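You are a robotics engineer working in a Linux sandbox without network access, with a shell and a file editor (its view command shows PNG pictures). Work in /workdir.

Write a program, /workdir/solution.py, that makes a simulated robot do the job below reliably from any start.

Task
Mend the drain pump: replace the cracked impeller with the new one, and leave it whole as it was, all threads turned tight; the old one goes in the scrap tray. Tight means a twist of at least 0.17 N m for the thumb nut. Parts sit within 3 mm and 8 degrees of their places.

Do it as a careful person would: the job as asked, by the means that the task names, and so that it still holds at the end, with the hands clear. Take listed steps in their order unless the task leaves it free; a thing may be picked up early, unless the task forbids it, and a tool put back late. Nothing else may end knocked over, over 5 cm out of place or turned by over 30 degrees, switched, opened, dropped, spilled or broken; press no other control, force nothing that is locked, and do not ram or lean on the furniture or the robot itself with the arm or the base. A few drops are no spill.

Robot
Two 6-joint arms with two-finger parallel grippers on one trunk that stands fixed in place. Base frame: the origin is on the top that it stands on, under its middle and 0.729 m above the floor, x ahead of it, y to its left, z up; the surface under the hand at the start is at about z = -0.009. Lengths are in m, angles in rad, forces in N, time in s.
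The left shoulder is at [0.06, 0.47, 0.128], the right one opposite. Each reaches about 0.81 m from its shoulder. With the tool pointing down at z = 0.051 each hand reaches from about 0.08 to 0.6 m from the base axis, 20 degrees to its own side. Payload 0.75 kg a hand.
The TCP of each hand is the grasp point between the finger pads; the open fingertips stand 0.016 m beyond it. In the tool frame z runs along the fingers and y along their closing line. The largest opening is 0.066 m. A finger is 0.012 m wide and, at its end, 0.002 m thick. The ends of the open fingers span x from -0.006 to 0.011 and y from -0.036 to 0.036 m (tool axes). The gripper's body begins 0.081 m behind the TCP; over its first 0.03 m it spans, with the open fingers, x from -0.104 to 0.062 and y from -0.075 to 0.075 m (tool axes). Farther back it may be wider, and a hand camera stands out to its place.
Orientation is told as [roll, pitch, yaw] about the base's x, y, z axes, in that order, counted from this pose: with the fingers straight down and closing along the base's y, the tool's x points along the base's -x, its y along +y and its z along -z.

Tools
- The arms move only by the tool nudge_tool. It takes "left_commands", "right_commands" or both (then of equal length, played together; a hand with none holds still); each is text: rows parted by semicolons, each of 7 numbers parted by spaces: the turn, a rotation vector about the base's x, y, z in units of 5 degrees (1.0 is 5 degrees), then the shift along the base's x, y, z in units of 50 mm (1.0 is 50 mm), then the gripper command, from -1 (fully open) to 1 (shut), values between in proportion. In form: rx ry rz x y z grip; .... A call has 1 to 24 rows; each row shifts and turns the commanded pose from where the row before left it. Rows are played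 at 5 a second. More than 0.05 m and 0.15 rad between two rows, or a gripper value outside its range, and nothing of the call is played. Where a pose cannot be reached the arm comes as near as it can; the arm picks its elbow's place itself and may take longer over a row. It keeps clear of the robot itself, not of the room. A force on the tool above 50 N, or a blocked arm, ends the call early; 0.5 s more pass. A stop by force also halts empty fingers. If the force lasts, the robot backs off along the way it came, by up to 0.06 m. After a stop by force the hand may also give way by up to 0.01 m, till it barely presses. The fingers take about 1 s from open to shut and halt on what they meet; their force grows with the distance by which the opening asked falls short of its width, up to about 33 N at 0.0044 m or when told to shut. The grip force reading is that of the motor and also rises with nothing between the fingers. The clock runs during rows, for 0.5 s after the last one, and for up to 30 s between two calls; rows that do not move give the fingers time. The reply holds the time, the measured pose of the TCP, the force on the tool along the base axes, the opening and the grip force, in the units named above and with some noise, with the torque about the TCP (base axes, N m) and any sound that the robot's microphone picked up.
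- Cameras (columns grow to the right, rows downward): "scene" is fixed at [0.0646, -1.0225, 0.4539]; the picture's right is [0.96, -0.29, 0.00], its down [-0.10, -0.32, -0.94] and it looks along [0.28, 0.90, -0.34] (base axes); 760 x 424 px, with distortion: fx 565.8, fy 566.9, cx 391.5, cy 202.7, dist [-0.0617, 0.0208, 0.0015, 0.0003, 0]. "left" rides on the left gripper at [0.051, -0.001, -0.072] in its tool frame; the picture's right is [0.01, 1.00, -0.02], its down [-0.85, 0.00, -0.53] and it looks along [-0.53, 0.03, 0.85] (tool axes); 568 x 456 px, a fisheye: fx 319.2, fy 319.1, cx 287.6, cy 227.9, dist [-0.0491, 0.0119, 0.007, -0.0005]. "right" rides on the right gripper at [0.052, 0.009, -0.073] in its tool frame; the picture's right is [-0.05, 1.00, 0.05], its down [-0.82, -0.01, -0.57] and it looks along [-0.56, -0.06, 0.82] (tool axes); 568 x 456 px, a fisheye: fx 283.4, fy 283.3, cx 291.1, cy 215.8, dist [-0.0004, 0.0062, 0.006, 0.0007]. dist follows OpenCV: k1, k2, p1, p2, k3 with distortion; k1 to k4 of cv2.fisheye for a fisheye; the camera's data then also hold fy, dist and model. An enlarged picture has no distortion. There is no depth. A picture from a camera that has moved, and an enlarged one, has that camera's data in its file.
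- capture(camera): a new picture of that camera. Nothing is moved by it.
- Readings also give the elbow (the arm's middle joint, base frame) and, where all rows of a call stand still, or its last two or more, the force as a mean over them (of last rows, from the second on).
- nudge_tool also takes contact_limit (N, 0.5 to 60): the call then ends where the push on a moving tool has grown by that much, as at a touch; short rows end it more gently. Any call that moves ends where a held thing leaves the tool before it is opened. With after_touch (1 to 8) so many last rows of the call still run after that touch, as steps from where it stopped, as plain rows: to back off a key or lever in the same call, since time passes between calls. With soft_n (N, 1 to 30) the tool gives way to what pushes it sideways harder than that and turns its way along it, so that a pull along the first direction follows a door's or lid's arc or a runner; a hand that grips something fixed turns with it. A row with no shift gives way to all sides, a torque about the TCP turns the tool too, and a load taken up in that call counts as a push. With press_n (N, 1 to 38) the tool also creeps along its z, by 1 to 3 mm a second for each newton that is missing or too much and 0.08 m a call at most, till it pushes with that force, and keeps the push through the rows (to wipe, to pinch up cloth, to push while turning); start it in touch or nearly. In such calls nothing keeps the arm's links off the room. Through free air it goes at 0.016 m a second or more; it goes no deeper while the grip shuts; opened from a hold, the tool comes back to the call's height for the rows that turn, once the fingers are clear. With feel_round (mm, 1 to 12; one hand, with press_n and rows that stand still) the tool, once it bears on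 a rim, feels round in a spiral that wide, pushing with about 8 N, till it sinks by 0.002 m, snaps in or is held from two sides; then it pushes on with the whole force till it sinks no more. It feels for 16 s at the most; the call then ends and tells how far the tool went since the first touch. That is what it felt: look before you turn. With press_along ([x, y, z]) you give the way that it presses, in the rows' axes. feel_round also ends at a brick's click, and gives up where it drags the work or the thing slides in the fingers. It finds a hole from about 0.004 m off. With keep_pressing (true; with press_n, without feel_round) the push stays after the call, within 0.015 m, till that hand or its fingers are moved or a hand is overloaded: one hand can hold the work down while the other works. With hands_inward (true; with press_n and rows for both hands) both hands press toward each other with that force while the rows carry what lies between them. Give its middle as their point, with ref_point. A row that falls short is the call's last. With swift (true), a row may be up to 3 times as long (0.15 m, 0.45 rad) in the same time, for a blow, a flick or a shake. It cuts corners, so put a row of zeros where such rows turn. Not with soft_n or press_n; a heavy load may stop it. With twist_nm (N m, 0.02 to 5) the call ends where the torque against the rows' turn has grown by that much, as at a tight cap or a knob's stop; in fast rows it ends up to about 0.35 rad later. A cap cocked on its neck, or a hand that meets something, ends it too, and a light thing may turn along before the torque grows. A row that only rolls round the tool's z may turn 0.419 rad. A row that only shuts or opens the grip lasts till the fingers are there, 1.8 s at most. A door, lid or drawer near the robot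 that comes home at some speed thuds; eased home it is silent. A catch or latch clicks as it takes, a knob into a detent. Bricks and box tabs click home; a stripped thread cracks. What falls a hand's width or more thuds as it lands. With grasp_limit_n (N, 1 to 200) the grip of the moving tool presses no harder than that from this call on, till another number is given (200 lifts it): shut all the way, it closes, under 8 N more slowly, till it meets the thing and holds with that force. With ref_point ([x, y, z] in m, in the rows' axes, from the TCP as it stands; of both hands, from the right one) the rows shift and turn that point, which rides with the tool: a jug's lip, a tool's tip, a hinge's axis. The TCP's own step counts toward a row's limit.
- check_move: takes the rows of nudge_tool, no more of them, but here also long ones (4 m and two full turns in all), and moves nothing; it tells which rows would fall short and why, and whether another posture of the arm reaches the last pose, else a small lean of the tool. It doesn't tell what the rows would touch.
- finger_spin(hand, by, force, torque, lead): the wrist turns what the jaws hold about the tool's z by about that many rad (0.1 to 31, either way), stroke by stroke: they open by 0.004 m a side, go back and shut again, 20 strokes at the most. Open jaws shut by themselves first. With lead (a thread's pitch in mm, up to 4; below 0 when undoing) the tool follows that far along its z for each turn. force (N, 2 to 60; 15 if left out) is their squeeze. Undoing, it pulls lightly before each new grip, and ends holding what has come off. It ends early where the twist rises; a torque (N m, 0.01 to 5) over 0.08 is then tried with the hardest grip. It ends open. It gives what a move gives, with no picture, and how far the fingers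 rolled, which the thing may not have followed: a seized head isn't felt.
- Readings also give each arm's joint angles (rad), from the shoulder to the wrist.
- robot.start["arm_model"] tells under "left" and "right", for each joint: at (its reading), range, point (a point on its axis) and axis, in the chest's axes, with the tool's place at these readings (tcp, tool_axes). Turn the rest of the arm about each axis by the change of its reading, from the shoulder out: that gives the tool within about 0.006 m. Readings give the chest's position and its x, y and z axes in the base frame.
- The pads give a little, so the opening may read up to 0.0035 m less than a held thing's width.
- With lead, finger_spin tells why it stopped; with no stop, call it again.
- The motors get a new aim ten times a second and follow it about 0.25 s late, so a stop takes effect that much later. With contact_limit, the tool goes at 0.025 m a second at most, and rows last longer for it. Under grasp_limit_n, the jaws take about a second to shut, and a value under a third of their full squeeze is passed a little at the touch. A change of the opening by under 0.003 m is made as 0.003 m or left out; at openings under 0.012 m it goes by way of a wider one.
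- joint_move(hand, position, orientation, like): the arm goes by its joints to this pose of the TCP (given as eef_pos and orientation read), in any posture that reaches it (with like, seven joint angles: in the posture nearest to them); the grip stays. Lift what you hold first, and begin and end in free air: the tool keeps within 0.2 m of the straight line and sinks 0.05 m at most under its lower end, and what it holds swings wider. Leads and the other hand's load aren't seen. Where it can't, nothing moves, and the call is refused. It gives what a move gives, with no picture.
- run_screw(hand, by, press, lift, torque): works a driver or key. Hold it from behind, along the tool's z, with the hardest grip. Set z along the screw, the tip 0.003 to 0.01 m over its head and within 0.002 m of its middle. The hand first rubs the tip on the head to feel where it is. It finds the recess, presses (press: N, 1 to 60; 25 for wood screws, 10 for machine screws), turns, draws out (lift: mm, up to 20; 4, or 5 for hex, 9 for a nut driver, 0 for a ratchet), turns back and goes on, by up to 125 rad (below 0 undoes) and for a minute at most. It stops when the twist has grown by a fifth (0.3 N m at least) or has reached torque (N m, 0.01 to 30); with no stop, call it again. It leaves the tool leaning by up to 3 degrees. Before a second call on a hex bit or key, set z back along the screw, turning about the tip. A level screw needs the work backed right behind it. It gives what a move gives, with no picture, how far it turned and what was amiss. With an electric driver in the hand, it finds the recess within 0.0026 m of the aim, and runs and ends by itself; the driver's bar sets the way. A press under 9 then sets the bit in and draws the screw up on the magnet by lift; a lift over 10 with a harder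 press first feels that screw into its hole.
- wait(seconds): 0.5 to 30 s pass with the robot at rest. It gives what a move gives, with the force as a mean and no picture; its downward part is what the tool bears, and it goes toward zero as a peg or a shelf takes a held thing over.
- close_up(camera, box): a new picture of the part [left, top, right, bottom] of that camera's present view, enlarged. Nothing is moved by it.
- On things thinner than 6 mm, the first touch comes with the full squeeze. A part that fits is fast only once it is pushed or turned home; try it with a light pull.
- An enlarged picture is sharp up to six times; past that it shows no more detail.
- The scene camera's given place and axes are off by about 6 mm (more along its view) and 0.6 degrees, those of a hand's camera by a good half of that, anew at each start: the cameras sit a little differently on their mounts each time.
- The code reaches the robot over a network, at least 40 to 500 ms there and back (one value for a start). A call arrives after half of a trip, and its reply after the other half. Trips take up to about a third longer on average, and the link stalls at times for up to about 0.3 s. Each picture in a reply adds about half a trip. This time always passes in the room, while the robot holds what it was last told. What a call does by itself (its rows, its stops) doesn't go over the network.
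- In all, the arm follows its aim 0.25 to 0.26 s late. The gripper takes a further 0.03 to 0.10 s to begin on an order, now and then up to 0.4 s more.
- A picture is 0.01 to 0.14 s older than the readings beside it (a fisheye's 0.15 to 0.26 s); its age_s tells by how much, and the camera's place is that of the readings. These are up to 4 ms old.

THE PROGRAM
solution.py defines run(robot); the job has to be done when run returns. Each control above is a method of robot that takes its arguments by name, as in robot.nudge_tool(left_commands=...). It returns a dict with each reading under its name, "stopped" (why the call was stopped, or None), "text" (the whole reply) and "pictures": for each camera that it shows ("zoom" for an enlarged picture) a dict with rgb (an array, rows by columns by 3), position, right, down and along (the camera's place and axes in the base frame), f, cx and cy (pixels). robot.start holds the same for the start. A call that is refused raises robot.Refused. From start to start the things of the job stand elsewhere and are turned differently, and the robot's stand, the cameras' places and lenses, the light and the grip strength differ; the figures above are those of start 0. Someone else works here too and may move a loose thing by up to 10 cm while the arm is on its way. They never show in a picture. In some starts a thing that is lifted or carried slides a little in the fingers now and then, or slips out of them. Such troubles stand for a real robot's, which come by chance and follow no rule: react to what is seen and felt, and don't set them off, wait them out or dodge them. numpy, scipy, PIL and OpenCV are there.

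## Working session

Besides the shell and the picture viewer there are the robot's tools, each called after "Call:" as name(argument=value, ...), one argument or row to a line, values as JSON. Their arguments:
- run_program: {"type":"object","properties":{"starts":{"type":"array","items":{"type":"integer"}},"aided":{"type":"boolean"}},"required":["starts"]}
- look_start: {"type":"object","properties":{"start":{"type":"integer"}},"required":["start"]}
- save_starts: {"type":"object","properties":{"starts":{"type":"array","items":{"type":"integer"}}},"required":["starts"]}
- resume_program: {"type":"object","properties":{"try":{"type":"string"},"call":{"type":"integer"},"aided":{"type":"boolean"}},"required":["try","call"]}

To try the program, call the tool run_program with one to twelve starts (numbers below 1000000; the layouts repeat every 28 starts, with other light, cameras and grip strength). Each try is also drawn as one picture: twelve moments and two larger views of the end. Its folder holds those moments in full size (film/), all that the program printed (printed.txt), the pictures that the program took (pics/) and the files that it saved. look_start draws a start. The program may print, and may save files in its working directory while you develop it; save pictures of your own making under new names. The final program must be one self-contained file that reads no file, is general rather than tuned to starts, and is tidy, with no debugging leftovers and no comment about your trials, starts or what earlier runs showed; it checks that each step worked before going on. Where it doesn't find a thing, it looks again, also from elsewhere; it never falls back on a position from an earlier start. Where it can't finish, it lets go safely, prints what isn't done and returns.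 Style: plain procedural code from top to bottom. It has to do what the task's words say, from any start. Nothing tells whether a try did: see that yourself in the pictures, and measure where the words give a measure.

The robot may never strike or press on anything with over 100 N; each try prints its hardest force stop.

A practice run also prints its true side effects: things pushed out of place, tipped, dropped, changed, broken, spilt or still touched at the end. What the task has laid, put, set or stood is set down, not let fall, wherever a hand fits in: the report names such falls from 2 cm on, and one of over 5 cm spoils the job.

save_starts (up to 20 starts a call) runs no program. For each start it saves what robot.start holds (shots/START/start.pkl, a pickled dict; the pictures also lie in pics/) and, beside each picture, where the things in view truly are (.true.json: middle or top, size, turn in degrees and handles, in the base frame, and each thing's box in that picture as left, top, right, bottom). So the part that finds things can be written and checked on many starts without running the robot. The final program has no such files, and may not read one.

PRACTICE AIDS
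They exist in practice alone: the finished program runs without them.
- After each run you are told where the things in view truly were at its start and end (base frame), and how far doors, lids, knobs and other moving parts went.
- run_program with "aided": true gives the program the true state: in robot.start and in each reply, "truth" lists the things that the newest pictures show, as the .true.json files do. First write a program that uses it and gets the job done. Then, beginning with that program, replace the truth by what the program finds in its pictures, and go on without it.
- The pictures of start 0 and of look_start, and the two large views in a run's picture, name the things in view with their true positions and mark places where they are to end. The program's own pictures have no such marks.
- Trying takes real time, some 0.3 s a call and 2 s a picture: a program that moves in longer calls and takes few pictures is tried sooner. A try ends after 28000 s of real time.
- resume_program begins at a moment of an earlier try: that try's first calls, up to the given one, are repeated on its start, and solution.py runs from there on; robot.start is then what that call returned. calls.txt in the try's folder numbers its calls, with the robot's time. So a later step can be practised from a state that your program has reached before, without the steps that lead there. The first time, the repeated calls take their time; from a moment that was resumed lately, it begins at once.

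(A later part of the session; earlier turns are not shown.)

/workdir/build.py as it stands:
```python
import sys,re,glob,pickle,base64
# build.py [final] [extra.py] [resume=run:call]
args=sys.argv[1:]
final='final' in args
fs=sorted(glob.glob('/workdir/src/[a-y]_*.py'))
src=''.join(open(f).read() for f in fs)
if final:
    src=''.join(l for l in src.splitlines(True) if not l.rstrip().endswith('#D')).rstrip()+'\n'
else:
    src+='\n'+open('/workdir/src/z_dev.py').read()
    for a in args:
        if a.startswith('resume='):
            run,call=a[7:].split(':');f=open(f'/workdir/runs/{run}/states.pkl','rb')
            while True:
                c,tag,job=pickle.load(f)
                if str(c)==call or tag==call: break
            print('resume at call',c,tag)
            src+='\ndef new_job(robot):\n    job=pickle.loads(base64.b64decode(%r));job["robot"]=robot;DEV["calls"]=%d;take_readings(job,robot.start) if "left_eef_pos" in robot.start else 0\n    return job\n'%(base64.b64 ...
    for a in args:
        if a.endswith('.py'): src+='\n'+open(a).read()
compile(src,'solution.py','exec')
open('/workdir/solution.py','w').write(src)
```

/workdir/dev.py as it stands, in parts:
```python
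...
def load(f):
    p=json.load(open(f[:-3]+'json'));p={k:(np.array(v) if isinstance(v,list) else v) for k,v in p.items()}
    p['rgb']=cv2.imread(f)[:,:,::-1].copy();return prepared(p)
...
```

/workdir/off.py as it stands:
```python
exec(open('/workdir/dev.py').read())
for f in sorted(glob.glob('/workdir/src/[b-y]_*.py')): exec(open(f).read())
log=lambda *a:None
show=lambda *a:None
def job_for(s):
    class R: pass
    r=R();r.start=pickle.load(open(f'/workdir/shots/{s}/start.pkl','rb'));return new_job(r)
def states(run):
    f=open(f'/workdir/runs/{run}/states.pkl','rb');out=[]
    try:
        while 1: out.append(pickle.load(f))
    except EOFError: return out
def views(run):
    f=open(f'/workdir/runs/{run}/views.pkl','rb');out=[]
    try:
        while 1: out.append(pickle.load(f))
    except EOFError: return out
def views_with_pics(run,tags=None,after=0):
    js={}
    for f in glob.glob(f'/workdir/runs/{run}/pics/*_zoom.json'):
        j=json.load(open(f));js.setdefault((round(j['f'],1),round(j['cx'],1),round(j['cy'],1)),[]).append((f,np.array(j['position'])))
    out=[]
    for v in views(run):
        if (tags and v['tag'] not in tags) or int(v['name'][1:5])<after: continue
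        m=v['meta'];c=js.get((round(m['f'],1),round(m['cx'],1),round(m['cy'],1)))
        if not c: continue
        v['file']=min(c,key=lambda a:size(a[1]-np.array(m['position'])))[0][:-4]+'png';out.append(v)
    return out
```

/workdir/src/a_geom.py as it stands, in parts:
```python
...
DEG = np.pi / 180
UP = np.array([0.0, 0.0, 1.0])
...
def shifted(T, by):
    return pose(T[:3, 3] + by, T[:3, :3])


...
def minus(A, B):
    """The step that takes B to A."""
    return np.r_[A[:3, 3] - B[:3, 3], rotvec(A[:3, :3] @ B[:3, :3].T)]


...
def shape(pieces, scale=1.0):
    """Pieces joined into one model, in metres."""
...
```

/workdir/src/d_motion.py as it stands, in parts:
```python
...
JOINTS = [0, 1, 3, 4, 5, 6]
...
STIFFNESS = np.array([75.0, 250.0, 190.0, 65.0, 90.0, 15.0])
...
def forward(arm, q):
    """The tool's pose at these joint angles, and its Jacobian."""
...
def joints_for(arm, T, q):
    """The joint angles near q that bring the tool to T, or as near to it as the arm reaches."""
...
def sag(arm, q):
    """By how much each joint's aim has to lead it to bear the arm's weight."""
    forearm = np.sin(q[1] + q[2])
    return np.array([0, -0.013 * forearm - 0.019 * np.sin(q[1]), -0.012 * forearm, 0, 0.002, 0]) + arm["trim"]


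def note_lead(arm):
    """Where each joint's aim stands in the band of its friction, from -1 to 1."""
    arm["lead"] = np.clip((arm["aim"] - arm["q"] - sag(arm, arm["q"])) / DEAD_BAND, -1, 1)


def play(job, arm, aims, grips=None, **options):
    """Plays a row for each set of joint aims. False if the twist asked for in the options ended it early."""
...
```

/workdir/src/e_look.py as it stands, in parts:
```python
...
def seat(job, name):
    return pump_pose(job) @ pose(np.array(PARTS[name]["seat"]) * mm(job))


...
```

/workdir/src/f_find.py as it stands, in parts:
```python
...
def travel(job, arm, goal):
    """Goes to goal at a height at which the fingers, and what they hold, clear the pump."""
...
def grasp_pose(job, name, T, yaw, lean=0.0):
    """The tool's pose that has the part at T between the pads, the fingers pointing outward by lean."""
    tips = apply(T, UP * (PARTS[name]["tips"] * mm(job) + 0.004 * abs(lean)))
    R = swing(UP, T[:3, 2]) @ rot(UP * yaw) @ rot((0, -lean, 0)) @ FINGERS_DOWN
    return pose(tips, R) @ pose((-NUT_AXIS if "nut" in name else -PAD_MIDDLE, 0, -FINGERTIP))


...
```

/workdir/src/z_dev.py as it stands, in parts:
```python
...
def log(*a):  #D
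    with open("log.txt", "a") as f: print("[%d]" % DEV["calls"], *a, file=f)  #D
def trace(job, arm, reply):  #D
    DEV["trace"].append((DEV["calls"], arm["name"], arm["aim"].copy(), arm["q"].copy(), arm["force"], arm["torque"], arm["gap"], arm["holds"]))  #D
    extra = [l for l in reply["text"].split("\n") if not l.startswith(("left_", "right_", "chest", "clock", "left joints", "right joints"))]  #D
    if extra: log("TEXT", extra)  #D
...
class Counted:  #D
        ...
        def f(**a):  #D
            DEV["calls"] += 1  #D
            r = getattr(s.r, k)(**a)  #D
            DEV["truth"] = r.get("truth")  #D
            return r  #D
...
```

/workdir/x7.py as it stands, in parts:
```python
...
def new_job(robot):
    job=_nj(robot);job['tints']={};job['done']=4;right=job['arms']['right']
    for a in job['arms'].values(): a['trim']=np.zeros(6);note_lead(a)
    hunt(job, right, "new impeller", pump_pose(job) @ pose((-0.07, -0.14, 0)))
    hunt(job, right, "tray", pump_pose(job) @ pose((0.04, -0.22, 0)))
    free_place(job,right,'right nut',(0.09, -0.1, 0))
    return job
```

```bash
cd /workdir && cat > tr2.py <<'E'
exec(open('/workdir/off.py').read())
run,a,b=sys.argv[1],int(sys.argv[2]),int(sys.argv[3])
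job=states(run)[-1][2]
tr=pickle.load(open(f'runs/{run}/trace.pkl','rb'))
prev={}
for c,n,aim,q,F,M,gap,h in tr:
    arm=job['arms'][n];arm['trim']=np.zeros(6)
    J=forward(arm,q)[1];tau=J.T@np.r_[F,M]
    e=-(aim-q-sag(arm,q))-tau/STIFFNESS
    if a<=c<=b and n in prev:
        print(c,n[0],'cmd',(minus(forward(arm,aim)[0],forward(arm,prev[n][0])[0])*1000).round(1),'e',(e*1000).round(0),'Je',(J@e*1000).round(1))
    prev[n]=(aim,q)
E
python3 tr2.py 019_start27 262 318
```

```text
263 r cmd [ -1.5   0.9 -11.6 -13.5   2.2  -6.6] e [ -3. -19.   8.   1.  -9.  -0.] Je [ 0.8 -0.7  7.3 18.9 -6.3 -1.7]
264 r cmd [ 0.4  1.  -8.1 12.9 -0.5  2.5] e [  5. -12.  -3.  -1.   4.  -3.] Je [-2.   0.8  7.   9.8 -4.9  7.2]
265 r cmd [ 0.6 -0.8 -8.   3.4 -6.1  3. ] e [-3. -9.  0.  0.  3. -4.] Je [ 0.9 -1.1  4.4  4.9 -1.7  0.8]
266 r cmd [ 0.5  1.2 -7.1 -9.1  3.9  0.2] e [ -5. -20.   7.   1. -14.   1.] Je [ 2.9  0.4  8.2 26.3 -9.3 -6.1]
267 r cmd [ 0.9  0.4 -2.2 -4.6 -1.8  0.4] e [ -2. -18.   5.   4. -13.   3.] Je [ 0.8  1.5  7.4 25.5 -6.  -4.7]
268 r cmd [0. 0. 0. 0. 0. 0.] e [ -2. -19.   2.   4. -17.   1.] Je [ 1.2  3.   8.9 33.4 -8.9 -2.2]
269 r cmd [ 1.7 -1.4  9.6 19.1 -6.6 -5.7] e [ 1.  2.  2.  2.  6. -5.] Je [-1.5 -1.  -1.4 -7.7  5.6  4.9]
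270 r cmd [ 0.8  2.2  9.7 13.8 -6.3 -0.8] e [  3.  -8.  10.   2. -10.  -4.] Je [-1.9  0.5  1.   7.6 -1.2  7.8]
271 r cmd [ 0.9  0.1 -0.  -2.3 -0.2  0.1] e [  2. -13.   8.   1. -24.  -5.] Je [ 0.   3.2  3.9 26.1 -9.4  7.8]
272 r cmd [ 0.5  0.9  4.6 10.  -4.2  0. ] e [  4. -11.  -3.   1. -19.  -6.] Je [ -0.5   5.2   6.5  30.5 -10.9  10.9]
273 r cmd [-0.1 -0.1  2.7 -1.5  1.4 -0. ] e [  3. -13.  -1.   1. -23.   0.] Je [  0.6   5.3   6.9  35.1 -13.3   3.5]
274 r cmd [-0.1 -0.   2.1 -0.3  1.3 -2. ] e [ -1. -14.  -1.  -2. -21.  -3.] Je [  2.6   3.9   7.1  32.  -15.6   4. ]
275 r cmd [ 0.2  0.8  6.1  8.4 -4.  -0.1] e [  3.  -7.   8.   2. -14.  -3.] Je [-1.6  1.7  1.  12.3 -3.   7.2]
276 r cmd [-0.1 -0.1  2.3 -0.6  0.2 -0. ] e [  2.  -3.  11.   1. -12.  -4.] Je [-1.3  0.5 -1.8  4.  -0.5  7. ]
277 r cmd [-0.1  0.   2.4 -1.   0.5 -1. ] e [-1.  4.  6.  1. -4. -3.] Je [ 0.1 -0.5 -3.8 -5.1  3.1  2.6]
279 r cmd [   0.5 -285.6  127.6  -32.3   31.8 -708.5] e [ 4.  4.  8.  1. -0. -2.] Je [-1.4  0.6 -3.7 -8.1  9.8  7. ]
282 r cmd [  28.8   44.9 -205.3  -20.2   38.   707.6] e [-4. -1. -4.  4. -2. -8.] Je [ 1.6  0.7  1.3  6.9 -1.8  1.7]
284 r cmd [  0.2  -0.2  -9.1   1.2  -2.8 -10.3] e [ -3.  -3.  -7.   7.   2. -10.] Je [ 1.4  1.7  2.8  9.8 -1.6  3.6]
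285 r cmd [ -1.3  -1.  -11.2   0.9   4.3   0.5] e [ 2. -7. -4.  4. -4. -8.] Je [ 1.   2.9  3.2 12.7 -7.9  8.1]
286 r cmd [ 1.1  2.2 -7.8 -6.1  5.8  5.5] e [-5. -1. -4.  3. -7. -6.] Je [ 2.7  1.3  1.3 10.6 -6.6 -0.4]
287 r cmd [  0.2   0.2   3.7  24.7 -20.7   8.9] e [ -7.  12.   0.   3.   5. -11.] Je [ -0.1  -2.9  -4.  -10.9  14.3   1.7]
288 r cmd [  0.5  -1.4  -7.3 -19.   10.9 -13.6] e [ -4.  -3.  -5.   3.  -5. -10.] Je [ 2.7  1.7  2.  10.2 -7.   5.5]
289 r cmd [ 1.7 -1.  -2.2  1.9  6.4  2.1] e [-3. -3.  2. -0. -3. -9.] Je [ 0.8 -0.8  0.4  2.2 -2.3  5.4]
290 r cmd [  1.6   2.    7.2  12.3 -13.6   2.9] e [-4.  5. -3.  1. -6. -9.] Je [ 2.1  0.7 -1.1  3.3 -1.8  5.5]
291 r cmd [  2.    0.7  38.9   5.5 -11.4  -9.2] e [ -3.   6.   6.   5.  -3. -11.] Je [-1.1 -1.4 -3.6 -3.7  9.7  5.7]
293 r cmd [-163.2  181.6  -12.    25.3   -5.8  -15.9] e [ -3. -12.  -1.   0.  -3.  -5.] Je [ 1.3  1.4  5.5 16.2 -2.7  2.8]
295 r cmd [-3.  -0.1 -7.8 -5.3  6.7 13.2] e [-3. -9. -1.  3.  3. -2.] Je [ 0.8  0.3  4.1  8.   1.7 -2.3]
296 r cmd [ 1.7  0.1 -9.9  2.9 -5.1 -8. ] e [-6. -5. -6.  3.  8. -5.] Je [ 2.2  0.4  3.7  3.6  2.2 -3. ]
297 r cmd [ -0.9  -0.3 -10.    3.8   4.   -2. ] e [-2. -3. -7.  2.  8. -7.] Je [0.8 0.7 2.9 1.3 0.9 3.5]
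298 r cmd [-0.4 -0.3 -6.4  0.3  1.9 -0.8] e [-3. -8. -4. -1. -3. -3.] Je [ 1.8  2.4  4.2 14.3 -3.   0.5]
299 r cmd [ 0.1  1.7 -1.1  2.2  0.3 15.1] e [-4. -7. -1. -3. -1. -1.] Je [ 2.2  0.6  3.   7.8 -3.6 -1.8]
300 r cmd [ -0.2   0.   -0.5  -2.4   1.8 -13.4] e [-5. -7. -0.  4. -7. -4.] Je [ 1.7  1.8  2.8 13.9  0.9 -2.1]
301 r cmd [0. 0. 0. 0. 0. 0.] e [ -0.  -7.  -0.   5.  -6. -10.] Je [-0.5  2.1  3.2 14.   1.7  7.6]
302 r cmd [ 1.5  5.1 31.3 32.2 -5.4 -3.3] e [-1.  8. 10.  3. -8. -9.] Je [-0.4 -2.3 -6.  -9.7  4.3  6.5]
304 r cmd [ 129.    44.1   81.2   -7.6   -8.6 -419.2] e [ 6. -6. -1.  5. -0. -5.] Je [-3.6  1.8  3.5  8.7  1.4 10.5]
307 r cmd [ -1.5   1.1  -9.7 -17.   16.3  11. ] e [ -4. -13.  -3.   0. -17.  -0.] Je [  3.3   2.8   7.8  31.  -12.5  -2.7]
308 r cmd [ 1.1  0.7 -2.7  8.2 -7.6  0.1] e [ 5. -7. -4.  8.  0. -2.] Je [-3.4  2.3  4.6 13.   3.7  5.9]
309 r cmd [ -3.1   0.8  -3.8 -15.5  -1.4   8.9] e [ -1. -15.  -5.   3. -12.  -1.] Je [ 0.9  3.2  9.  30.5 -8.9  1.2]
310 r cmd [-0.8  2.6  2.9 18.6  6.4 -1.8] e [ -2. -12.   1.  -0. -16.   0.] Je [  2.3   2.3   5.8  25.  -10.5  -1.7]
311 r cmd [-0.3 -1.  -3.7 -2.3  0.3  0. ] e [-9. -5.  4.  1. -1.  1.] Je [ 3.8 -2.5  1.4  2.4 -0.1 -9.9]
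312 r cmd [ 0.6  0.8 -3.9 -5.1  1.9 -0.3] e [ -4. -14.   3.   4. -10.  -3.] Je [ 1.7  0.7  6.2 20.9 -3.8 -1.3]
313 r cmd [ -0.6   0.4  -0.9   0.6 -12.3   7.4] e [ -5.  -9. -11.   4.   2.  -4.] Je [ 2.5  1.2  7.7 18.1 -2.9 -1.6]
314 r cmd [ -0.7  -3.8  -8.2 -14.4   6.5  -0.9] e [ 2.  3. 10.  4.  6. -1.] Je [ -2.8  -2.6  -4.5 -15.8  10.9   1.8]
315 r cmd [-0.2  0.  -5.6  3.8 -0.6  1.6] e [-3.  5.  1.  2. 11. -0.] Je [  0.   -2.6  -2.8 -14.4   7.9  -3.5]
316 r cmd [-0.1 -0.  -4.   2.2 -0.3  1. ] e [-1.  5.  0.  3. 12. -2.] Je [ -1.2  -2.3  -2.8 -15.3   9.3   0.5]
317 r cmd [ 2.9 -0.4 -0.2  1.9 -2.4 -4.4] e [11.  5.  3.  9. 13. -0.] Je [ -7.8  -0.2  -3.7 -16.1  15.9   8.9]
318 r cmd [-0.6 -1.  -4.  -7.7  3.3 -0.1] e [-1. -7. -4.  4. -2. -3.] Je [ 0.4  1.5  4.7 13.2 -1.6  1.2]
```

```bash
cd /workdir && head -c 1500 x5.py; echo ------; head -c 1500 x6.py; echo ------; head -c 1200 x4.py
```

```text
def pic(job,arm,p,m):
    return zoom(job,arm,apply(inv(camera_pose(job,arm))@pump_pose(job),[np.array(p)*mm(job)]),m)
def run(robot):
    robot=Counted(robot);job=new_job(robot);L,R=job['arms']['left'],job['arms']['right'];arm=R;name='old impeller'
    yaw=job['x'][PUMP][3]+80*DEG
    set_fingers(job,arm,open_round(job,name))
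    travel(job,arm,shifted(grasp_pose(job,name,seat(job,name),yaw),UP*.03));look_at_pump(job,arm)
    f=match(job,arm,name,[seat(job,name)],.004,.6,HELD);log('  SEAT',(minus(f['at'],seat(job,name))*1000).round(1));T=f['at'];T=level(T[:3,3],yaw_of(T))
    G=grasp_pose(job,name,T,yaw)
    glide(job,arm,[shifted(G,UP*.002)],.008);look_at_pump(job,arm);G=grasp_pose(job,name,seat(job,name),yaw);settle(job,arm,G,across=.6*MM);assert shut_on(job,arm,name,seat(job,name));state(job,arm,'shut');see_hold(job,arm);job['fitted'].remove(name)
    checkpoint(job,'grip '+name)
    for d in (2,4,6,8,10,13,17,22,28,36):
        glide(job,arm,[shifted(G,UP*d*MM)],.003,free=False);state(job,arm,'lift %d'%d);see_hold(job,arm);tell('cracked','motor')
    look_at_pump(job,arm)
    checkpoint(job,'pulled')
    for x,y,z,dy in((0,.045,.075,0),(.04,.025,.03,-.6),(.05,.0,.02,-1.4),(-.04,.025,.03,.9)):
        P=pump_pose(job);travel(job,arm,hand(G[:3,3]+P[:3,:3]@(x,y,z),yaw+dy));look_at_pump(job,arm);pic(job,arm,(0,0,80),.015)
    travel(job,arm,shifted(G,UP*.03));look_at_pump(job,arm);see_hold(job,arm)
    checkpoint(job,'above')
------
def run(robot):
    robot=Counted(robot);job=new_job(robot);L,R=job['arms']['left'],job['arms']['right'];arm=R;name='old impeller'
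    yaw=job['x'][PUMP][3]+80*DEG
    set_fingers(job,arm,open_round(job,name))
    G=shifted(grasp_pose(job,name,seat(job,name),yaw),UP*.04)
    np.set_printoptions(formatter={'float':lambda x:'%5.1f'%x})
    def say(t):
        T=tool_pose(job,arm)@pose((0,0,.03));log(t,'tip',(T-G@pose((0,0,.03)))[:3,3]*1000,'q',(arm['q']-q0)*1000,'lead',(arm['aim']-arm['q'])*1000,'F',arm['force'])
    travel(job,arm,G);q0=arm['q'];say('arr ')
    for i in range(8): take_readings(job,robot.wait(seconds=.5));say('wait')
    for i in range(8): play(job,arm,[arm['aim']]*2);say('zero')
    for i in range(4): take_readings(job,robot.wait(seconds=.5));say('wait')
    for i in range(8): play(job,arm,[arm['aim']+np.array([0,0,0,0,1e-4,0])*(-1)**i]*2);say('tiny')
    for i in range(3): take_readings(job,robot.wait(seconds=.5));say('wait')
    for i in range(14):
        A=forward(arm,arm['aim'])[0];play(job,arm,[joints_for(arm,shifted(A,-UP*.001),arm['aim'])]*2);say('down')
    for i in range(4):
        A=forward(arm,arm['aim'])[0];play(job,arm,[joints_for(arm,shifted(A,-UP*.003),arm['aim'])]*6);say('dn 3')
        take_readings(job,robot.wait(seconds=.5));say('wait')
    for i in range(14):
        A=forward(arm,arm['aim'])[0];play(job,arm,[joints_for(arm,shifted(A,UP*.003),arm['aim'])]*2);say('up 3')
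------
def nut_h(job,arm,name,h):
    f=match(job,arm,name,[shifted(seat(job,name),UP*(h+d*MM)) for d in(0,-1.5,1.5)],4*MM,0,(.3*MM,3*MM,.3*DEG,.1))
    p=(inv(seat(job,name))@f['at'])[:3,3];log('   NUT',(p*1000).round(2));return p[2]
def off(job,arm,name):
    S=seat(job,name);G=grasp_pose(job,name,S,heading(arm,S[:3,3]));set_fingers(job,arm,open_round(job,name))
    travel(job,arm,shifted(G,UP*.03));look_at_pump(job,arm);h=nut_h(job,arm,name,0);tell('nut')
    glide(job,arm,[shifted(grasp_pose(job,name,seat(job,name),heading(arm,S[:3,3])),UP*.002)],.008);ease(job,arm)
    for i in range(8):
        roll(job,arm,-WRIST_END,NUT_AXIS);state(job,arm,'back')
        if i in(0,1,4): look_at_pump(job,arm,without=[name])
        settle(job,arm,grasp_pose(job,name,shifted(seat(job,name),UP*h*.8),hand_angles(arm,tool_pose(job,arm))[0]),.012,1*MM,1.2*MM,.1)
        assert shut_on(job,arm,name,shifted(seat(job,name),UP*h));state(job,arm,'shut')
        if i==0:
            push(job,arm,8);state(job,arm,'push')
            for d in(.03,.03,.04,.1,.2): roll(job,arm,wrist_angle(arm)+d,NUT_AXIS);state(job,arm,'break')
            ease(job,arm);state(job,arm,'ease')
        roll(job,arm,WRIST_END if i<7
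```

```bash
cd /workdir && grep -v "wait\|zero" runs/016_start27/log.txt | cut -c1-140 | head -48
```

```text
[252] arr  tip [ -0.8  -0.4   8.1] q [  0.0   0.0   0.0   0.0   0.0   0.0] lead [  1.0  -9.4 -11.5  -2.1   6.5 -11.1] F [  2.0   1.7   1.6]
[273] tiny tip [ -0.8  -0.4   8.0] q [ -0.0   0.0   0.3   0.0  -0.3   0.0] lead [  1.0  -9.4 -11.8  -2.1   6.9 -11.1] F [  1.0   2.5   1.7]
[274] tiny tip [ -0.8  -0.3   8.0] q [ -0.0  -0.2   0.6   0.0  -0.6  -3.0] lead [  1.0  -9.3 -12.1  -2.1   7.1  -8.2] F [ -1.1  -1.1   0.6]
[275] tiny tip [ -0.8  -0.3   8.0] q [ -0.0  -0.2   0.6   0.0  -0.6  -3.0] lead [  1.0  -9.3 -12.1  -2.1   7.2  -8.2] F [ -1.0  -1.7   0.6]
[276] tiny tip [ -0.8  -0.3   8.0] q [ -0.0  -0.2   0.6   0.0  -0.6  -3.0] lead [  1.0  -9.3 -12.1  -2.1   7.1  -8.2] F [ -0.5  -1.9   0.3]
[277] tiny tip [ -0.8  -0.3   8.0] q [ -0.0  -0.2   0.6   0.0  -0.6  -3.0] lead [  1.0  -9.3 -12.1  -2.1   7.2  -8.2] F [ -0.6  -1.1  -0.3]
[278] tiny tip [ -0.8  -0.3   8.0] q [ -0.0  -0.2   0.6   0.0  -0.6  -3.0] lead [  1.0  -9.3 -12.1  -2.1   7.1  -8.2] F [  0.0  -2.1   0.9]
[279] tiny tip [ -0.8  -0.3   8.0] q [ -0.0  -0.2   0.6   0.0  -0.6  -3.0] lead [  1.0  -9.3 -12.1  -2.1   7.2  -8.2] F [ -0.6  -0.8   0.4]
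[280] tiny tip [ -0.8  -0.3   8.0] q [ -0.0  -0.2   0.6   0.0  -0.6  -3.0] lead [  1.0  -9.3 -12.1  -2.1   7.1  -8.2] F [ -0.9  -0.8   0.6]
[284] down tip [ -0.8  -0.3   8.0] q [ -0.0  -0.2   0.6   0.0  -0.6  -3.0] lead [  1.0  -9.4  -8.5  -2.1   3.7  -7.9] F [ -0.5  -1.2   0.7]
[285] down tip [ -0.8  -0.2   8.0] q [  0.1   0.2  -0.0   0.0  -0.4  -2.9] lead [  0.9  -9.9  -4.4  -2.1   0.0  -7.8] F [ -1.0   0.1   2.0]
[286] down tip [ -0.3   0.3   8.0] q [  0.2  -0.1   0.5  -1.2  -4.1  -3.6] lead [  0.8  -9.7  -1.5  -0.9   0.3  -6.9] F [  0.2   0.5   1.5]
[287] down tip [ -0.6  -0.1   6.1] q [ -0.3   0.1   6.5   0.3  -7.8  -2.8] lead [  1.3  -9.9  -4.0  -2.4   0.7  -7.4] F [  0.9   1.7   1.6]
[288] down tip [ -0.6  -0.2   4.9] q [ -0.2   0.9   9.2   0.0 -10.3  -2.6] lead [  1.2 -10.8  -3.2  -2.1  -0.2  -7.4] F [  0.8  -1.4   0.6]
[289] down tip [ -0.4   0.4   4.6] q [  0.1   2.0   8.3  -0.7 -11.8  -4.2] lead [  0.9 -12.0   1.1  -1.4  -2.0  -5.6] F [  0.1   1.7   2.5]
[290] down tip [ -0.6   0.0   2.0] q [ -0.3  -0.4  21.0   0.5 -22.8  -3.9] lead [  1.3  -9.6  -8.2  -2.6   5.6  -5.7] F [  1.2   1.8   2.0]
[291] down tip [ -0.6   0.0   2.0] q [ -0.3  -0.4  21.0   0.5 -22.8  -3.9] lead [  1.3  -9.6  -4.8  -2.6   2.3  -5.4] F [  0.4   2.8   2.1]
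[292] down tip [ -0.4   0.3   1.6] q [  0.4  -0.3  22.2  -1.2 -25.6  -3.1] lead [  0.6  -9.8  -2.7  -0.9   1.7  -6.1] F [ -1.3   1.5   1.1]
[293] down tip [ -0.6  -0.2  -0.9] q [ -0.2   1.0  28.3  -0.0 -29.6  -3.4] lead [  1.2 -11.0  -5.5  -2.1   2.4  -5.6] F [  0.8   2.5   1.3]
[294] down tip [ -0.8  -0.1  -1.7] q [  0.0  -0.1  32.9   0.2 -34.1  -4.8] lead [  1.0  -9.9  -6.8  -2.4   3.6  -3.9] F [  0.5   1.0   1.4]
[295] down tip [ -0.6  -0.0  -2.2] q [  0.6  -0.7  35.7  -1.4 -37.7  -4.0] lead [  0.4  -9.2  -6.3  -0.7   3.9  -4.5] F [  0.9   1.2   2.0]
[296] down tip [ -0.8  -0.4  -4.2] q [ -0.1  -0.2  41.3  -0.0 -41.5  -4.5] lead [  1.1  -9.7  -8.7  -2.1   4.4  -3.8] F [  0.7   0.1   0.6]
[297] down tip [ -0.7  -0.3  -4.2] q [ -0.1   0.7  39.8  -0.0 -40.9  -4.6] lead [  1.1 -10.6  -4.0  -2.1   0.5  -3.5] F [ -0.8   0.6   1.7]
[298] dn 3 tip [ -0.6   0.1  -6.0] q [  0.6  -0.7  48.2  -1.2 -51.3  -3.2] lead [  0.4  -8.9  -2.8  -0.9   1.1  -4.3] F [  0.7   0.4   1.5]
[300] dn 3 tip [ -0.6  -0.1  -9.7] q [  0.4  -0.8  60.7  -1.3 -63.7  -3.6] lead [  0.6  -8.4  -6.0  -0.9   3.8  -3.3] F [  0.6   2.0   2.2]
[302] dn 3 tip [ -0.7  -0.3 -12.0] q [  0.5  -1.2  69.1  -1.3 -71.6  -3.0] lead [  0.5  -7.5  -5.2  -0.9   2.1  -3.2] F [  0.2   1.5   1.4]
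[304] dn 3 tip [ -0.7   0.3 -14.1] q [  0.9   1.6  71.4  -1.3 -76.7  -2.3] lead [  0.1  -9.6   1.4  -1.0  -2.4  -3.3] F [ -0.5   0.7   2.0]
[306] up 3 tip [ -1.0  -0.3 -14.5] q [  0.4   2.2  71.6  -0.1 -74.2  -4.0] lead [  0.6 -10.9  -7.8  -2.1   4.7  -2.3] F [ -0.3  -0.7   0.2]
[307] up 3 tip [ -1.5  -2.0 -14.5] q [ -0.1   1.5  72.8   0.1 -67.5  -4.9] lead [  1.1 -10.7 -18.1  -2.3   7.6  -2.0] F [ -1.3  -2.6  -0.5]
[308] up 3 tip [ -2.0  -3.0 -13.0] q [ -0.3   1.9  66.8   0.8 -56.4  -3.7] lead [  1.3 -11.5 -21.4  -3.0   6.3  -3.7] F [ -2.0  -5.2  -1.6]
[309] up 3 tip [ -1.9  -2.8 -10.4] q [  0.5   1.9  58.3  -1.1 -48.3  -3.4] lead [  0.5 -11.7 -22.4  -1.0   8.0  -4.7] F [ -1.9  -5.8  -2.5]
[310] up 3 tip [ -2.1  -3.2  -8.9] q [  0.4   1.5  53.8  -0.6 -41.4  -4.0] lead [  0.6 -11.5 -27.7  -1.5  10.9  -4.7] F [ -2.3  -4.3  -2.4]
[311] up 3 tip [ -1.7  -2.7  -5.1] q [ -0.5   2.8  38.9   0.6 -28.6  -5.7] lead [  1.5 -12.9 -22.8  -2.7   8.0  -3.7] F [ -2.2  -4.7  -1.6]
[312] up 3 tip [ -1.7  -2.2  -0.7] q [  0.5   2.4  25.0  -0.8 -16.5  -3.5] lead [  0.5 -12.3 -19.1  -1.3   6.0  -6.6] F [ -2.1  -4.6  -2.3]
[313] up 3 tip [ -1.8  -3.1  -0.8] q [ -0.1   1.4  27.0  -0.6 -14.4  -4.2] lead [  1.1 -11.1 -31.4  -1.5  14.0  -6.5] F [ -2.7  -5.0  -0.6]
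[314] up 3 tip [ -1.8  -3.3   2.5] q [ -0.0   2.5  14.2  -1.0  -0.7  -3.9] lead [  1.0 -11.8 -29.3  -1.1  10.6  -7.4] F [ -1.6  -5.3  -2.3]
[315] up 3 tip [ -1.6  -2.8   6.4] q [ -0.3   2.8   0.7  -0.6  10.6  -3.9] lead [  1.3 -11.6 -26.6  -1.6   9.6  -8.1] F [ -2.8  -4.6  -2.1]
[316] up 3 tip [ -1.5  -2.3  10.0] q [ -0.6   4.5 -14.2   0.6  23.0  -4.9] lead [  1.6 -12.6 -22.9  -2.8   7.6  -7.8] F [ -1.6  -4.3  -2.1]
[317] up 3 tip [ -1.6  -3.0  12.4] q [ -0.8   2.6 -19.0   0.4  30.7  -5.6] lead [  1.8  -9.9 -29.5  -2.6  10.5  -7.7] F [ -2.3  -5.4  -2.0]
[318] up 3 tip [ -1.6  -2.7  16.2] q [ -0.7   3.5 -33.2   0.6  43.0  -6.3] lead [  1.7  -9.8 -27.0  -2.8   8.9  -7.8] F [ -1.8  -5.1  -2.4]
[319] up 3 tip [ -1.5  -2.4  21.0] q [  0.1   3.6 -49.3  -0.9  56.5  -7.4] lead [  0.9  -8.7 -22.8  -1.4   6.1  -7.3] F [ -3.0  -7.4  -1.9]
```

```bash
cd /workdir && cat > x8.py <<'E'
RAW={}
_tr=take_readings
def take_readings(job,reply):
    RAW['q']=np.array(reply['right_joint angles'])[JOINTS];RAW['p']=np.array(reply['right_eef_pos']);return _tr(job,reply)
def run(robot):
    robot=Counted(robot);job=new_job(robot);arm=job['arms']['right'];name='old impeller'
    arm['trim']=np.zeros(6);note_lead(arm)
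    G=shifted(grasp_pose(job,name,seat(job,name),1.3),UP*.07)
    travel(job,arm,G)
    def series(tag,f,n):
        Q=[];A=[];q0=RAW['q'];a0=arm['aim'];p0=RAW['p'];P=[]
        for i in range(n):
            play(job,arm,[f()]*2);Q.append(RAW['q']-q0);P.append(RAW['p']-p0)
        log(tag,'per step',((arm['aim']-a0)/n*1000).round(2))
        for j in range(6):
            if np.abs(np.array(Q)[:,j]).max()>0: log(' J%d'%(j+1),' '.join('%d'%round(v*1000) for v in np.array(Q)[:,j]))
        log(' z',' '.join('%.1f'%(v*1000) for v in np.array(P)[:,2]))
    series('down',lambda:joints_for(arm,shifted(forward(arm,arm['aim'])[0],-UP*.0003),arm['aim']),50)
    series('j5',lambda:arm['aim']+np.eye(6)[4]*.001,36)
    series('j3',lambda:arm['aim']+np.eye(6)[2]*.001,36)
    series('j1',lambda:arm['aim']+np.eye(6)[0]*.001,36)
E
python3 build.py x8.py resume=014_start27:open
```

```text
resume at call 250 open
```

Call:
resume_program(
  try="014_start27",
  call=250,
)

```text
start 27: the program ran to its end; ended at 579 s after 159 calls; force stops 0; side effects: none; picture: runs/020_start27/film.png
truly, at the start (base frame, m): new impeller middle [0.136, -0.065, 0.022], turned -6.0 degrees; pump housing middle [0.245, -0.012, 0.098], turned -88.0 degrees; inlet cover middle [0.261, -0.012, 0.133], turned -88.0 degrees; thumb nut middle [0.26, 0.04, 0.133], turned -88.0 degrees; thumb nut middle [0.263, -0.064, 0.133], turned -88.0 degrees; scrap top [0.301, -0.246, 0.015], turned 90.0 degrees; pump motor middle [0.266, -0.012, 0.074], turned -88.0 degrees; scrap tray middle [0.301, -0.246, 0.022], turned 90.0 degrees; pump repair board middle [0.26, -0.022, 0.005], turned -90.0 degrees; leaflet middle [0.518, -0.389, 0.132], turned -89.0 degrees
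truly, at the end (base frame, m): new impeller middle [0.136, -0.065, 0.022], turned -6.0 degrees; pump housing middle [0.176, 0.165, 0.03], turned -87.0 degrees; inlet cover middle [0.311, 0.23, 0.027], turned -63.0 degrees; thumb nut middle [0.358, 0.113, 0.019], turned -148.0 degrees; thumb nut middle [0.369, -0.057, 0.019], turned -177.0 degrees; cracked impeller middle [0.261, -0.011, 0.092], turned -88.0 degrees; scrap top [0.301, -0.246, 0.015], turned 90.0 degrees; pump motor middle [0.266, -0.011, 0.074], turned -88.0 degrees; pump repair board middle [0.26, -0.022, 0.005], turned -90.0 degrees; scrap tray middle [0.301, -0.246, 0.022], turned 90.0 degrees; bleach jug middle [0.441, 0.498, 0.145], turned 149.0 degrees
```

```bash
cd /workdir && cut -d']' -f2- runs/020_start27/log.txt
```

```text
     glide right miss [-0.3  0.1  2.7] lead [ 1.  1. -1.  1.  1. -1.] [  5.  16. -11.  -2.   5.  -6.] trim [0. 0. 0. 0. 0. 0.]
 down per step [ 0.   -0.16  1.27  0.01 -1.11  0.07]
  J2 3 5 5 5 5 5 5 5 5 5 5 5 5 5 5 5 5 5 5 5 5 5 5 5 5 5 5 5 5 5 5 5 3 3 5 5 3 3 3 3 3 3 3 3 3 3 3 3 3 3
  J3 -4 -4 -4 -4 -4 -4 -4 -4 -4 -4 -4 -4 1 1 1 7 7 7 7 7 7 7 8 8 12 12 20 20 20 22 22 22 27 27 27 27 29 29 29 29 29 34 40 40 43 43 43 43 45 48
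  J5 2 2 2 2 2 -2 -7 -7 -7 -7 -10 -10 -12 -12 -12 -16 -16 -16 -16 -17 -17 -17 -21 -21 -23 -23 -28 -28 -30 -31 -31 -31 -35 -35 -35 -35 -38 -38 -38 -38 -40 -44 -45 -45 -49 -49 -49 -49 -51 -54
  J6 0 0 0 0 0 0 -1 -1 -1 -1 -1 -1 -1 -1 -1 -1 -1 -1 -1 -1 -1 -1 -1 -1 -1 -1 -1 -1 -1 -1 -1 -1 -1 -1 -1 -1 -1 -1 -1 -1 -1 -1 -1 -1 -1 -1 -1 -1 -1 -1
  z -0.1 -0.5 -0.5 -0.5 -0.5 -0.6 -0.8 -0.8 -0.8 -0.8 -1.0 -1.0 -2.4 -2.4 -2.4 -3.6 -3.6 -3.6 -3.6 -3.8 -3.8 -3.8 -4.2 -4.2 -5.4 -5.4 -7.8 -7.8 -7.8 -8.6 -8.6 -8.7 -10.2 -10.2 -10.1 -10.2 -10.4 -10.4 -10.4 -10.4 -10.6 -12.1 -13.5 -13.5 -15.0 -15.0 -15.0 -15.0 -15.2 -16.3
 j5 per step [0. 0. 0. 0. 1. 0.]
  J3 0 2 2 9 9 14 14 14 14 16 16 16 16 16 16 16 16 14 14 14 14 16 18 23 23 23 23 23 23 23 23 23 23 23 23 23
  J4 0 0 0 0 0 0 -2 -2 -2 -2 -2 -2 -2 -2 -2 -2 -2 -2 -2 -2 -2 -2 -2 2 2 0 0 0 0 0 0 0 0 0 0 0
  J5 0 0 0 -4 -4 -5 -4 -4 -4 -4 -4 10 9 2 2 2 2 12 10 10 10 9 7 9 9 19 19 21 21 21 21 19 19 19 19 19
  z 0.0 -0.3 -0.3 -2.5 -2.5 -3.6 -3.6 -3.6 -3.6 -4.1 -4.1 -4.0 -4.0 -4.4 -4.4 -4.4 -4.4 -3.7 -3.8 -3.8 -3.8 -4.6 -5.0 -6.5 -6.5 -6.4 -6.4 -6.4 -6.4 -6.4 -6.4 -6.4 -6.4 -6.4 -6.4 -6.4
 j3 per step [0. 0. 1. 0. 0. 0.]
  J2 0 0 0 0 0 0 0 0 0 0 0 0 0 0 0 0 0 0 0 0 0 0 -2 -2 -2 -2 -2 -2 -2 -2 -2 -2 -5 -5 -5 -5
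  J3 -2 0 0 0 -2 0 0 0 2 12 12 12 18 18 18 18 23 23 23 23 23 30 30 33 33 32 32 32 33 33 40 40 49 49 47 47
  J4 3 3 3 2 0 0 0 0 0 0 0 0 0 -2 -2 -2 -2 -2 2 2 2 2 2 2 2 0 0 0 0 0 0 0 0 0 2 2
  J5 9 7 4 5 11 9 9 9 5 0 0 0 -3 4 2 2 -3 -3 0 0 0 -3 -3 -5 -5 2 2 2 -2 -2 -5 -5 -9 -9 0 0
  z 0.5 0.5 0.3 0.3 0.4 0.4 0.4 0.4 -0.5 -3.6 -3.6 -3.6 -4.9 -4.7 -4.7 -4.7 -6.2 -6.2 -6.1 -6.1 -6.1 -7.7 -7.4 -8.2 -8.2 -8.2 -8.2 -8.2 -8.5 -8.6 -10.1 -10.1 -11.2 -11.2 -11.1 -11.1
 j1 per step [1. 0. 0. 0. 0. 0.]
  J1 0 0 2 4 5 5 7 7 9 9 11 11 11 12 14 16 16 18 18 19 21 21 21 25 25 25 30 30 32 33 35 35 35 42 42 42
  J3 0 0 0 0 0 0 0 0 0 0 0 0 0 0 0 0 0 0 0 0 0 0 0 0 0 0 0 2 2 2 2 2 2 2 2 2
  J4 1 1 1 1 1 1 1 1 1 1 1 1 1 1 1 1 1 1 1 1 1 1 1 1 1 1 1 1 1 1 1 1 1 -6 -6 -6
  J5 0 -2 -2 -2 -2 -2 -2 -2 -2 -2 -2 -2 -2 -2 -2 -2 -2 -2 -2 -2 -2 -2 -2 -3 -3 -3 -3 -3 -5 -5 -5 -5 -5 -3 -3 -3
  z 0.0 0.0 0.2 0.2 0.1 0.1 0.1 0.0 0.0 -0.1 -0.1 0.1 0.1 0.1 -0.1 -0.1 -0.1 0.0 0.1 0.1 0.1 0.1 0.1 0.1 0.1 0.0 0.0 0.0 0.1 0.1 0.1 0.1 0.1 0.2 0.2 0.2
```

```bash
cd /workdir && cat > x8.py <<'E'
def run(robot):
    robot=Counted(robot);job=new_job(robot);arm=job['arms']['right'];name='old impeller'
    arm['trim']=np.zeros(6);note_lead(arm)
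    G=shifted(grasp_pose(job,name,seat(job,name),1.3),UP*.07)
    travel(job,arm,G)
    log(robot.check_move(right_commands='0 0 0 0 0 0 -1')['text'])
    log(forward(arm,arm['aim'])[0])
    out={}
    def series(tag,step,n):
        row=' '.join('%.5f'%v for v in np.r_[np.array(step[3:])/(5*DEG),np.array(step[:3])/.05,-1]);R=[]
        for i in range(n):
            r=robot.nudge_tool(right_commands=row+'; 0 0 0 0 0 0 -1'*3)
            R.append(np.r_[r['right_eef_pos'],r['right_orientation'],np.array(r['right_joint angles'])[JOINTS],r['right_contact_force'],r['right_ft_torque']])
        out[tag]=np.array(R);log(r['text']) if tag=='rx' else 0
    e=np.eye(6)
    series('rx',e[3]*.001,70);series('ry',e[4]*.001,70);series('rz',e[5]*.001,40);series('z',e[2]*.0002,80);series('x',e[0]*.0002,60);series('y',e[1]*.0002,60)
    pickle.dump(out,open('out.pkl','wb'))
E
python3 build.py x8.py resume=014_start27:open
```

```text
resume at call 250 open
```

Call:
resume_program(
  try="014_start27",
  call=250,
)

```text
start 27: the program ran to its end; ended at 966 s after 382 calls; force stops 0; side effects: none; picture: runs/021_start27/film.png
truly, at the start (base frame, m): new impeller middle [0.136, -0.065, 0.022], turned -6.0 degrees; pump housing middle [0.245, -0.012, 0.098], turned -88.0 degrees; inlet cover middle [0.261, -0.012, 0.133], turned -88.0 degrees; thumb nut middle [0.26, 0.04, 0.133], turned -88.0 degrees; thumb nut middle [0.263, -0.064, 0.133], turned -88.0 degrees; scrap top [0.301, -0.246, 0.015], turned 90.0 degrees; pump motor middle [0.266, -0.012, 0.074], turned -88.0 degrees; scrap tray middle [0.301, -0.246, 0.022], turned 90.0 degrees; pump repair board middle [0.26, -0.022, 0.005], turned -90.0 degrees; leaflet middle [0.518, -0.389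, 0.132], turned -89.0 degrees
truly, at the end (base frame, m): new impeller middle [0.136, -0.065, 0.022], turned -6.0 degrees; pump housing middle [0.176, 0.165, 0.03], turned -87.0 degrees; inlet cover middle [0.311, 0.23, 0.027], turned -63.0 degrees; thumb nut middle [0.358, 0.113, 0.019], turned -148.0 degrees; thumb nut middle [0.369, -0.057, 0.019], turned -177.0 degrees; cracked impeller middle [0.261, -0.011, 0.092], turned -88.0 degrees; scrap top [0.301, -0.246, 0.015], turned 90.0 degrees; pump motor middle [0.266, -0.011, 0.074], turned -88.0 degrees; pump repair board middle [0.26, -0.022, 0.005], turned -90.0 degrees; scrap tray middle [0.301, -0.246, 0.022], turned 90.0 degrees; bleach jug middle [0.441, 0.498, 0.145], turned 149.0 degrees
```

```bash
cd /workdir && head -12 runs/021_start27/log.txt | cut -c1-200; cat > plot.py <<'E'
import numpy as np,cv2
COL=[(0,0,255),(0,150,0),(255,0,0),(0,160,255),(200,0,200),(0,0,0)]
def panel(Y,title,w=420,h=200,X=None):
    im=np.full((h,w,3),255,np.uint8);Y=np.asarray(Y,float);lo,hi=Y.min(),Y.max()+1e-9
    for k in range(0,len(Y),10): cv2.line(im,(int(10+k*(w-20)/len(Y)),0),(int(10+k*(w-20)/len(Y)),h),(220,220,220))
    for j in range(Y.shape[1]):
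        P=np.c_[10+np.arange(len(Y))*(w-20)/len(Y),h-8-(Y[:,j]-lo)/(hi-lo)*(h-28)].astype(np.int32);cv2.polylines(im,[P],False,COL[j],1,cv2.LINE_AA)
    cv2.putText(im,'%s [%.1f, %.1f]'%(title,lo,hi),(5,12),0,.42,(0,0,0));return im
E
python3 - <<'E'
import pickle
exec(open('/workdir/plot.py').read())
o=pickle.load(open('/workdir/runs/021_start27/out.pkl','rb'));rows=[]
for k,R in o.items():
    D=(R-R[0])*1000
    rows.append(np.hstack([panel(D[:,:3],k+' pos',380,180),panel(D[:,3:6],k+' rpy',380,180),panel(D[:,6:12],k+' q',380,180),panel(R[:,12:15],k+' F',380,180)]))
cv2.imwrite('/workdir/v/a.png',np.vstack(rows))
E
```

```text
[251]     glide right miss [-0.4  0.8  2.2] lead [ 1.  1. -1.  1.  1. -1.] [ 4. 13. -8. -2.  5. -5.] trim [0. 0. 0. 0. 0. 0.]
[252] every row is in reach
[252] [[-0.2671 -0.9615  0.0647  0.2638]
 [-0.9636  0.2673 -0.0053 -0.0047]
 [-0.0122 -0.0637 -0.9979  0.194 ]
 [ 0.      0.      0.      1.    ]]
[322] clock: 512.7
left_eef_pos: [0.214, 0.3009, 0.2941]
left_orientation: [-0.032, 0.04, -0.553]
left_contact_force: [1.6, -2.2, 1.4]
left_mean force: [1.85, -2.33, 1.49]
left_ft_torque: [-0.05, -0.03, -0.08]
```

View /workdir/v/a.png

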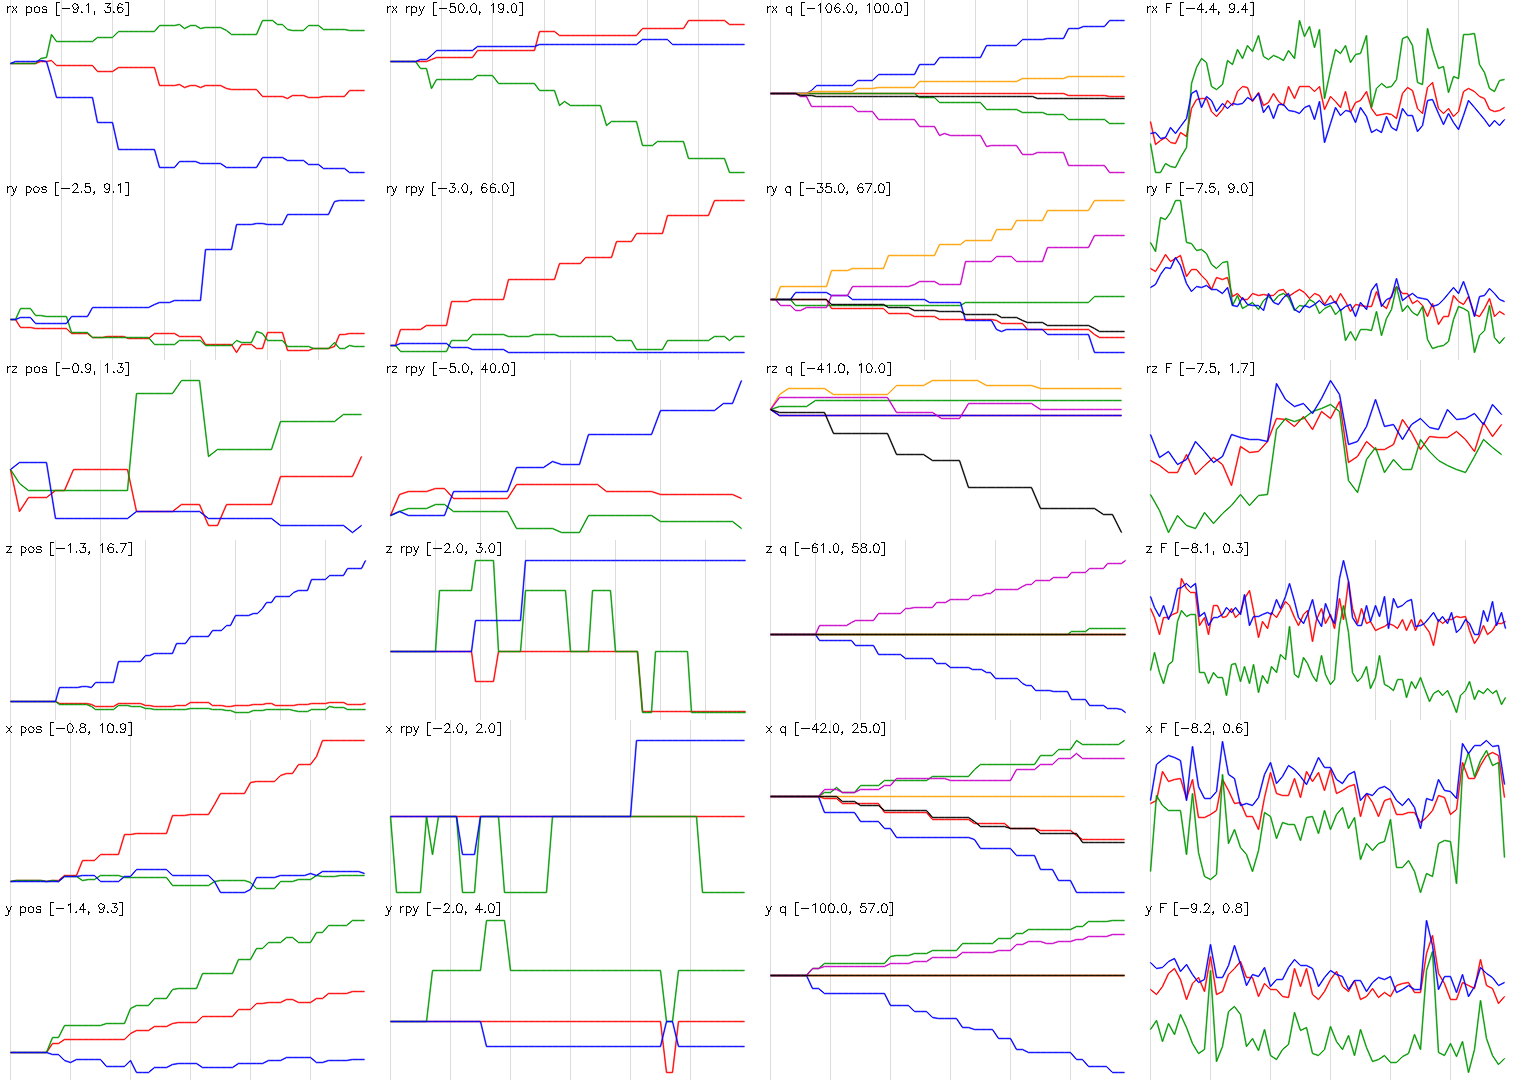

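```bash
cd /workdir && python3 - <<'E'
s=open('x8.py').read()
s=s.replace("out[tag]=np.array(R);log(r['text']) if tag=='rx' else 0","out[tag]=np.vstack([out[tag],R]) if tag in out else np.array(R)")
s=s.replace("r['right_contact_force']","r.get('right_mean force',r['right_contact_force'])")
a=s.index("    series('rx'");b=s.index("    pickle.dump")
s=s[:a]+"""    for tag,k,d in(('ry',4,.001),('rx',3,.001),('y',1,.0001)):
        for sg in(1,-1,1): series(tag,e[k]*d*sg,30)
"""+s[b:]
open('x8.py','w').write(s)
E
python3 build.py x8.py resume=014_start27:open
```

```text
resume at call 250 open
```

Call:
resume_program(
  try="014_start27",
  call=250,
)

```text
start 27: the program ran to its end; ended at 805 s after 272 calls; force stops 0; side effects: none; picture: runs/022_start27/film.png
truly, at the start (base frame, m): new impeller middle [0.136, -0.065, 0.022], turned -6.0 degrees; pump housing middle [0.245, -0.012, 0.098], turned -88.0 degrees; inlet cover middle [0.261, -0.012, 0.133], turned -88.0 degrees; thumb nut middle [0.26, 0.04, 0.133], turned -88.0 degrees; thumb nut middle [0.263, -0.064, 0.133], turned -88.0 degrees; scrap top [0.301, -0.246, 0.015], turned 90.0 degrees; pump motor middle [0.266, -0.012, 0.074], turned -88.0 degrees; scrap tray middle [0.301, -0.246, 0.022], turned 90.0 degrees; pump repair board middle [0.26, -0.022, 0.005], turned -90.0 degrees; leaflet middle [0.518, -0.389, 0.132], turned -89.0 degrees
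truly, at the end (base frame, m): new impeller middle [0.136, -0.065, 0.022], turned -6.0 degrees; pump housing middle [0.176, 0.165, 0.03], turned -87.0 degrees; inlet cover middle [0.311, 0.23, 0.027], turned -63.0 degrees; thumb nut middle [0.358, 0.113, 0.019], turned -148.0 degrees; thumb nut middle [0.369, -0.057, 0.019], turned -177.0 degrees; cracked impeller middle [0.261, -0.011, 0.092], turned -88.0 degrees; scrap top [0.301, -0.246, 0.015], turned 90.0 degrees; pump motor middle [0.266, -0.011, 0.074], turned -88.0 degrees; pump repair board middle [0.26, -0.022, 0.005], turned -90.0 degrees; scrap tray middle [0.301, -0.246, 0.022], turned 90.0 degrees; bleach jug middle [0.441, 0.498, 0.145], turned 149.0 degrees
```

```bash
cd /workdir && python3 - <<'E'
import pickle
exec(open('/workdir/plot.py').read())
o=pickle.load(open('/workdir/runs/022_start27/out.pkl','rb'));rows=[]
for k,R in o.items():
    D=(R-R[0])*1000
    rows.append(np.hstack([panel(D[:,:3],k+' pos',380,180),panel(D[:,3:6],k+' rpy',380,180),panel(D[:,6:12],k+' q',380,180),panel(R[:,12:15],k+' F',380,180)]))
cv2.imwrite('/workdir/v/a.png',np.vstack(rows))
E
```

```text
(no output)
```

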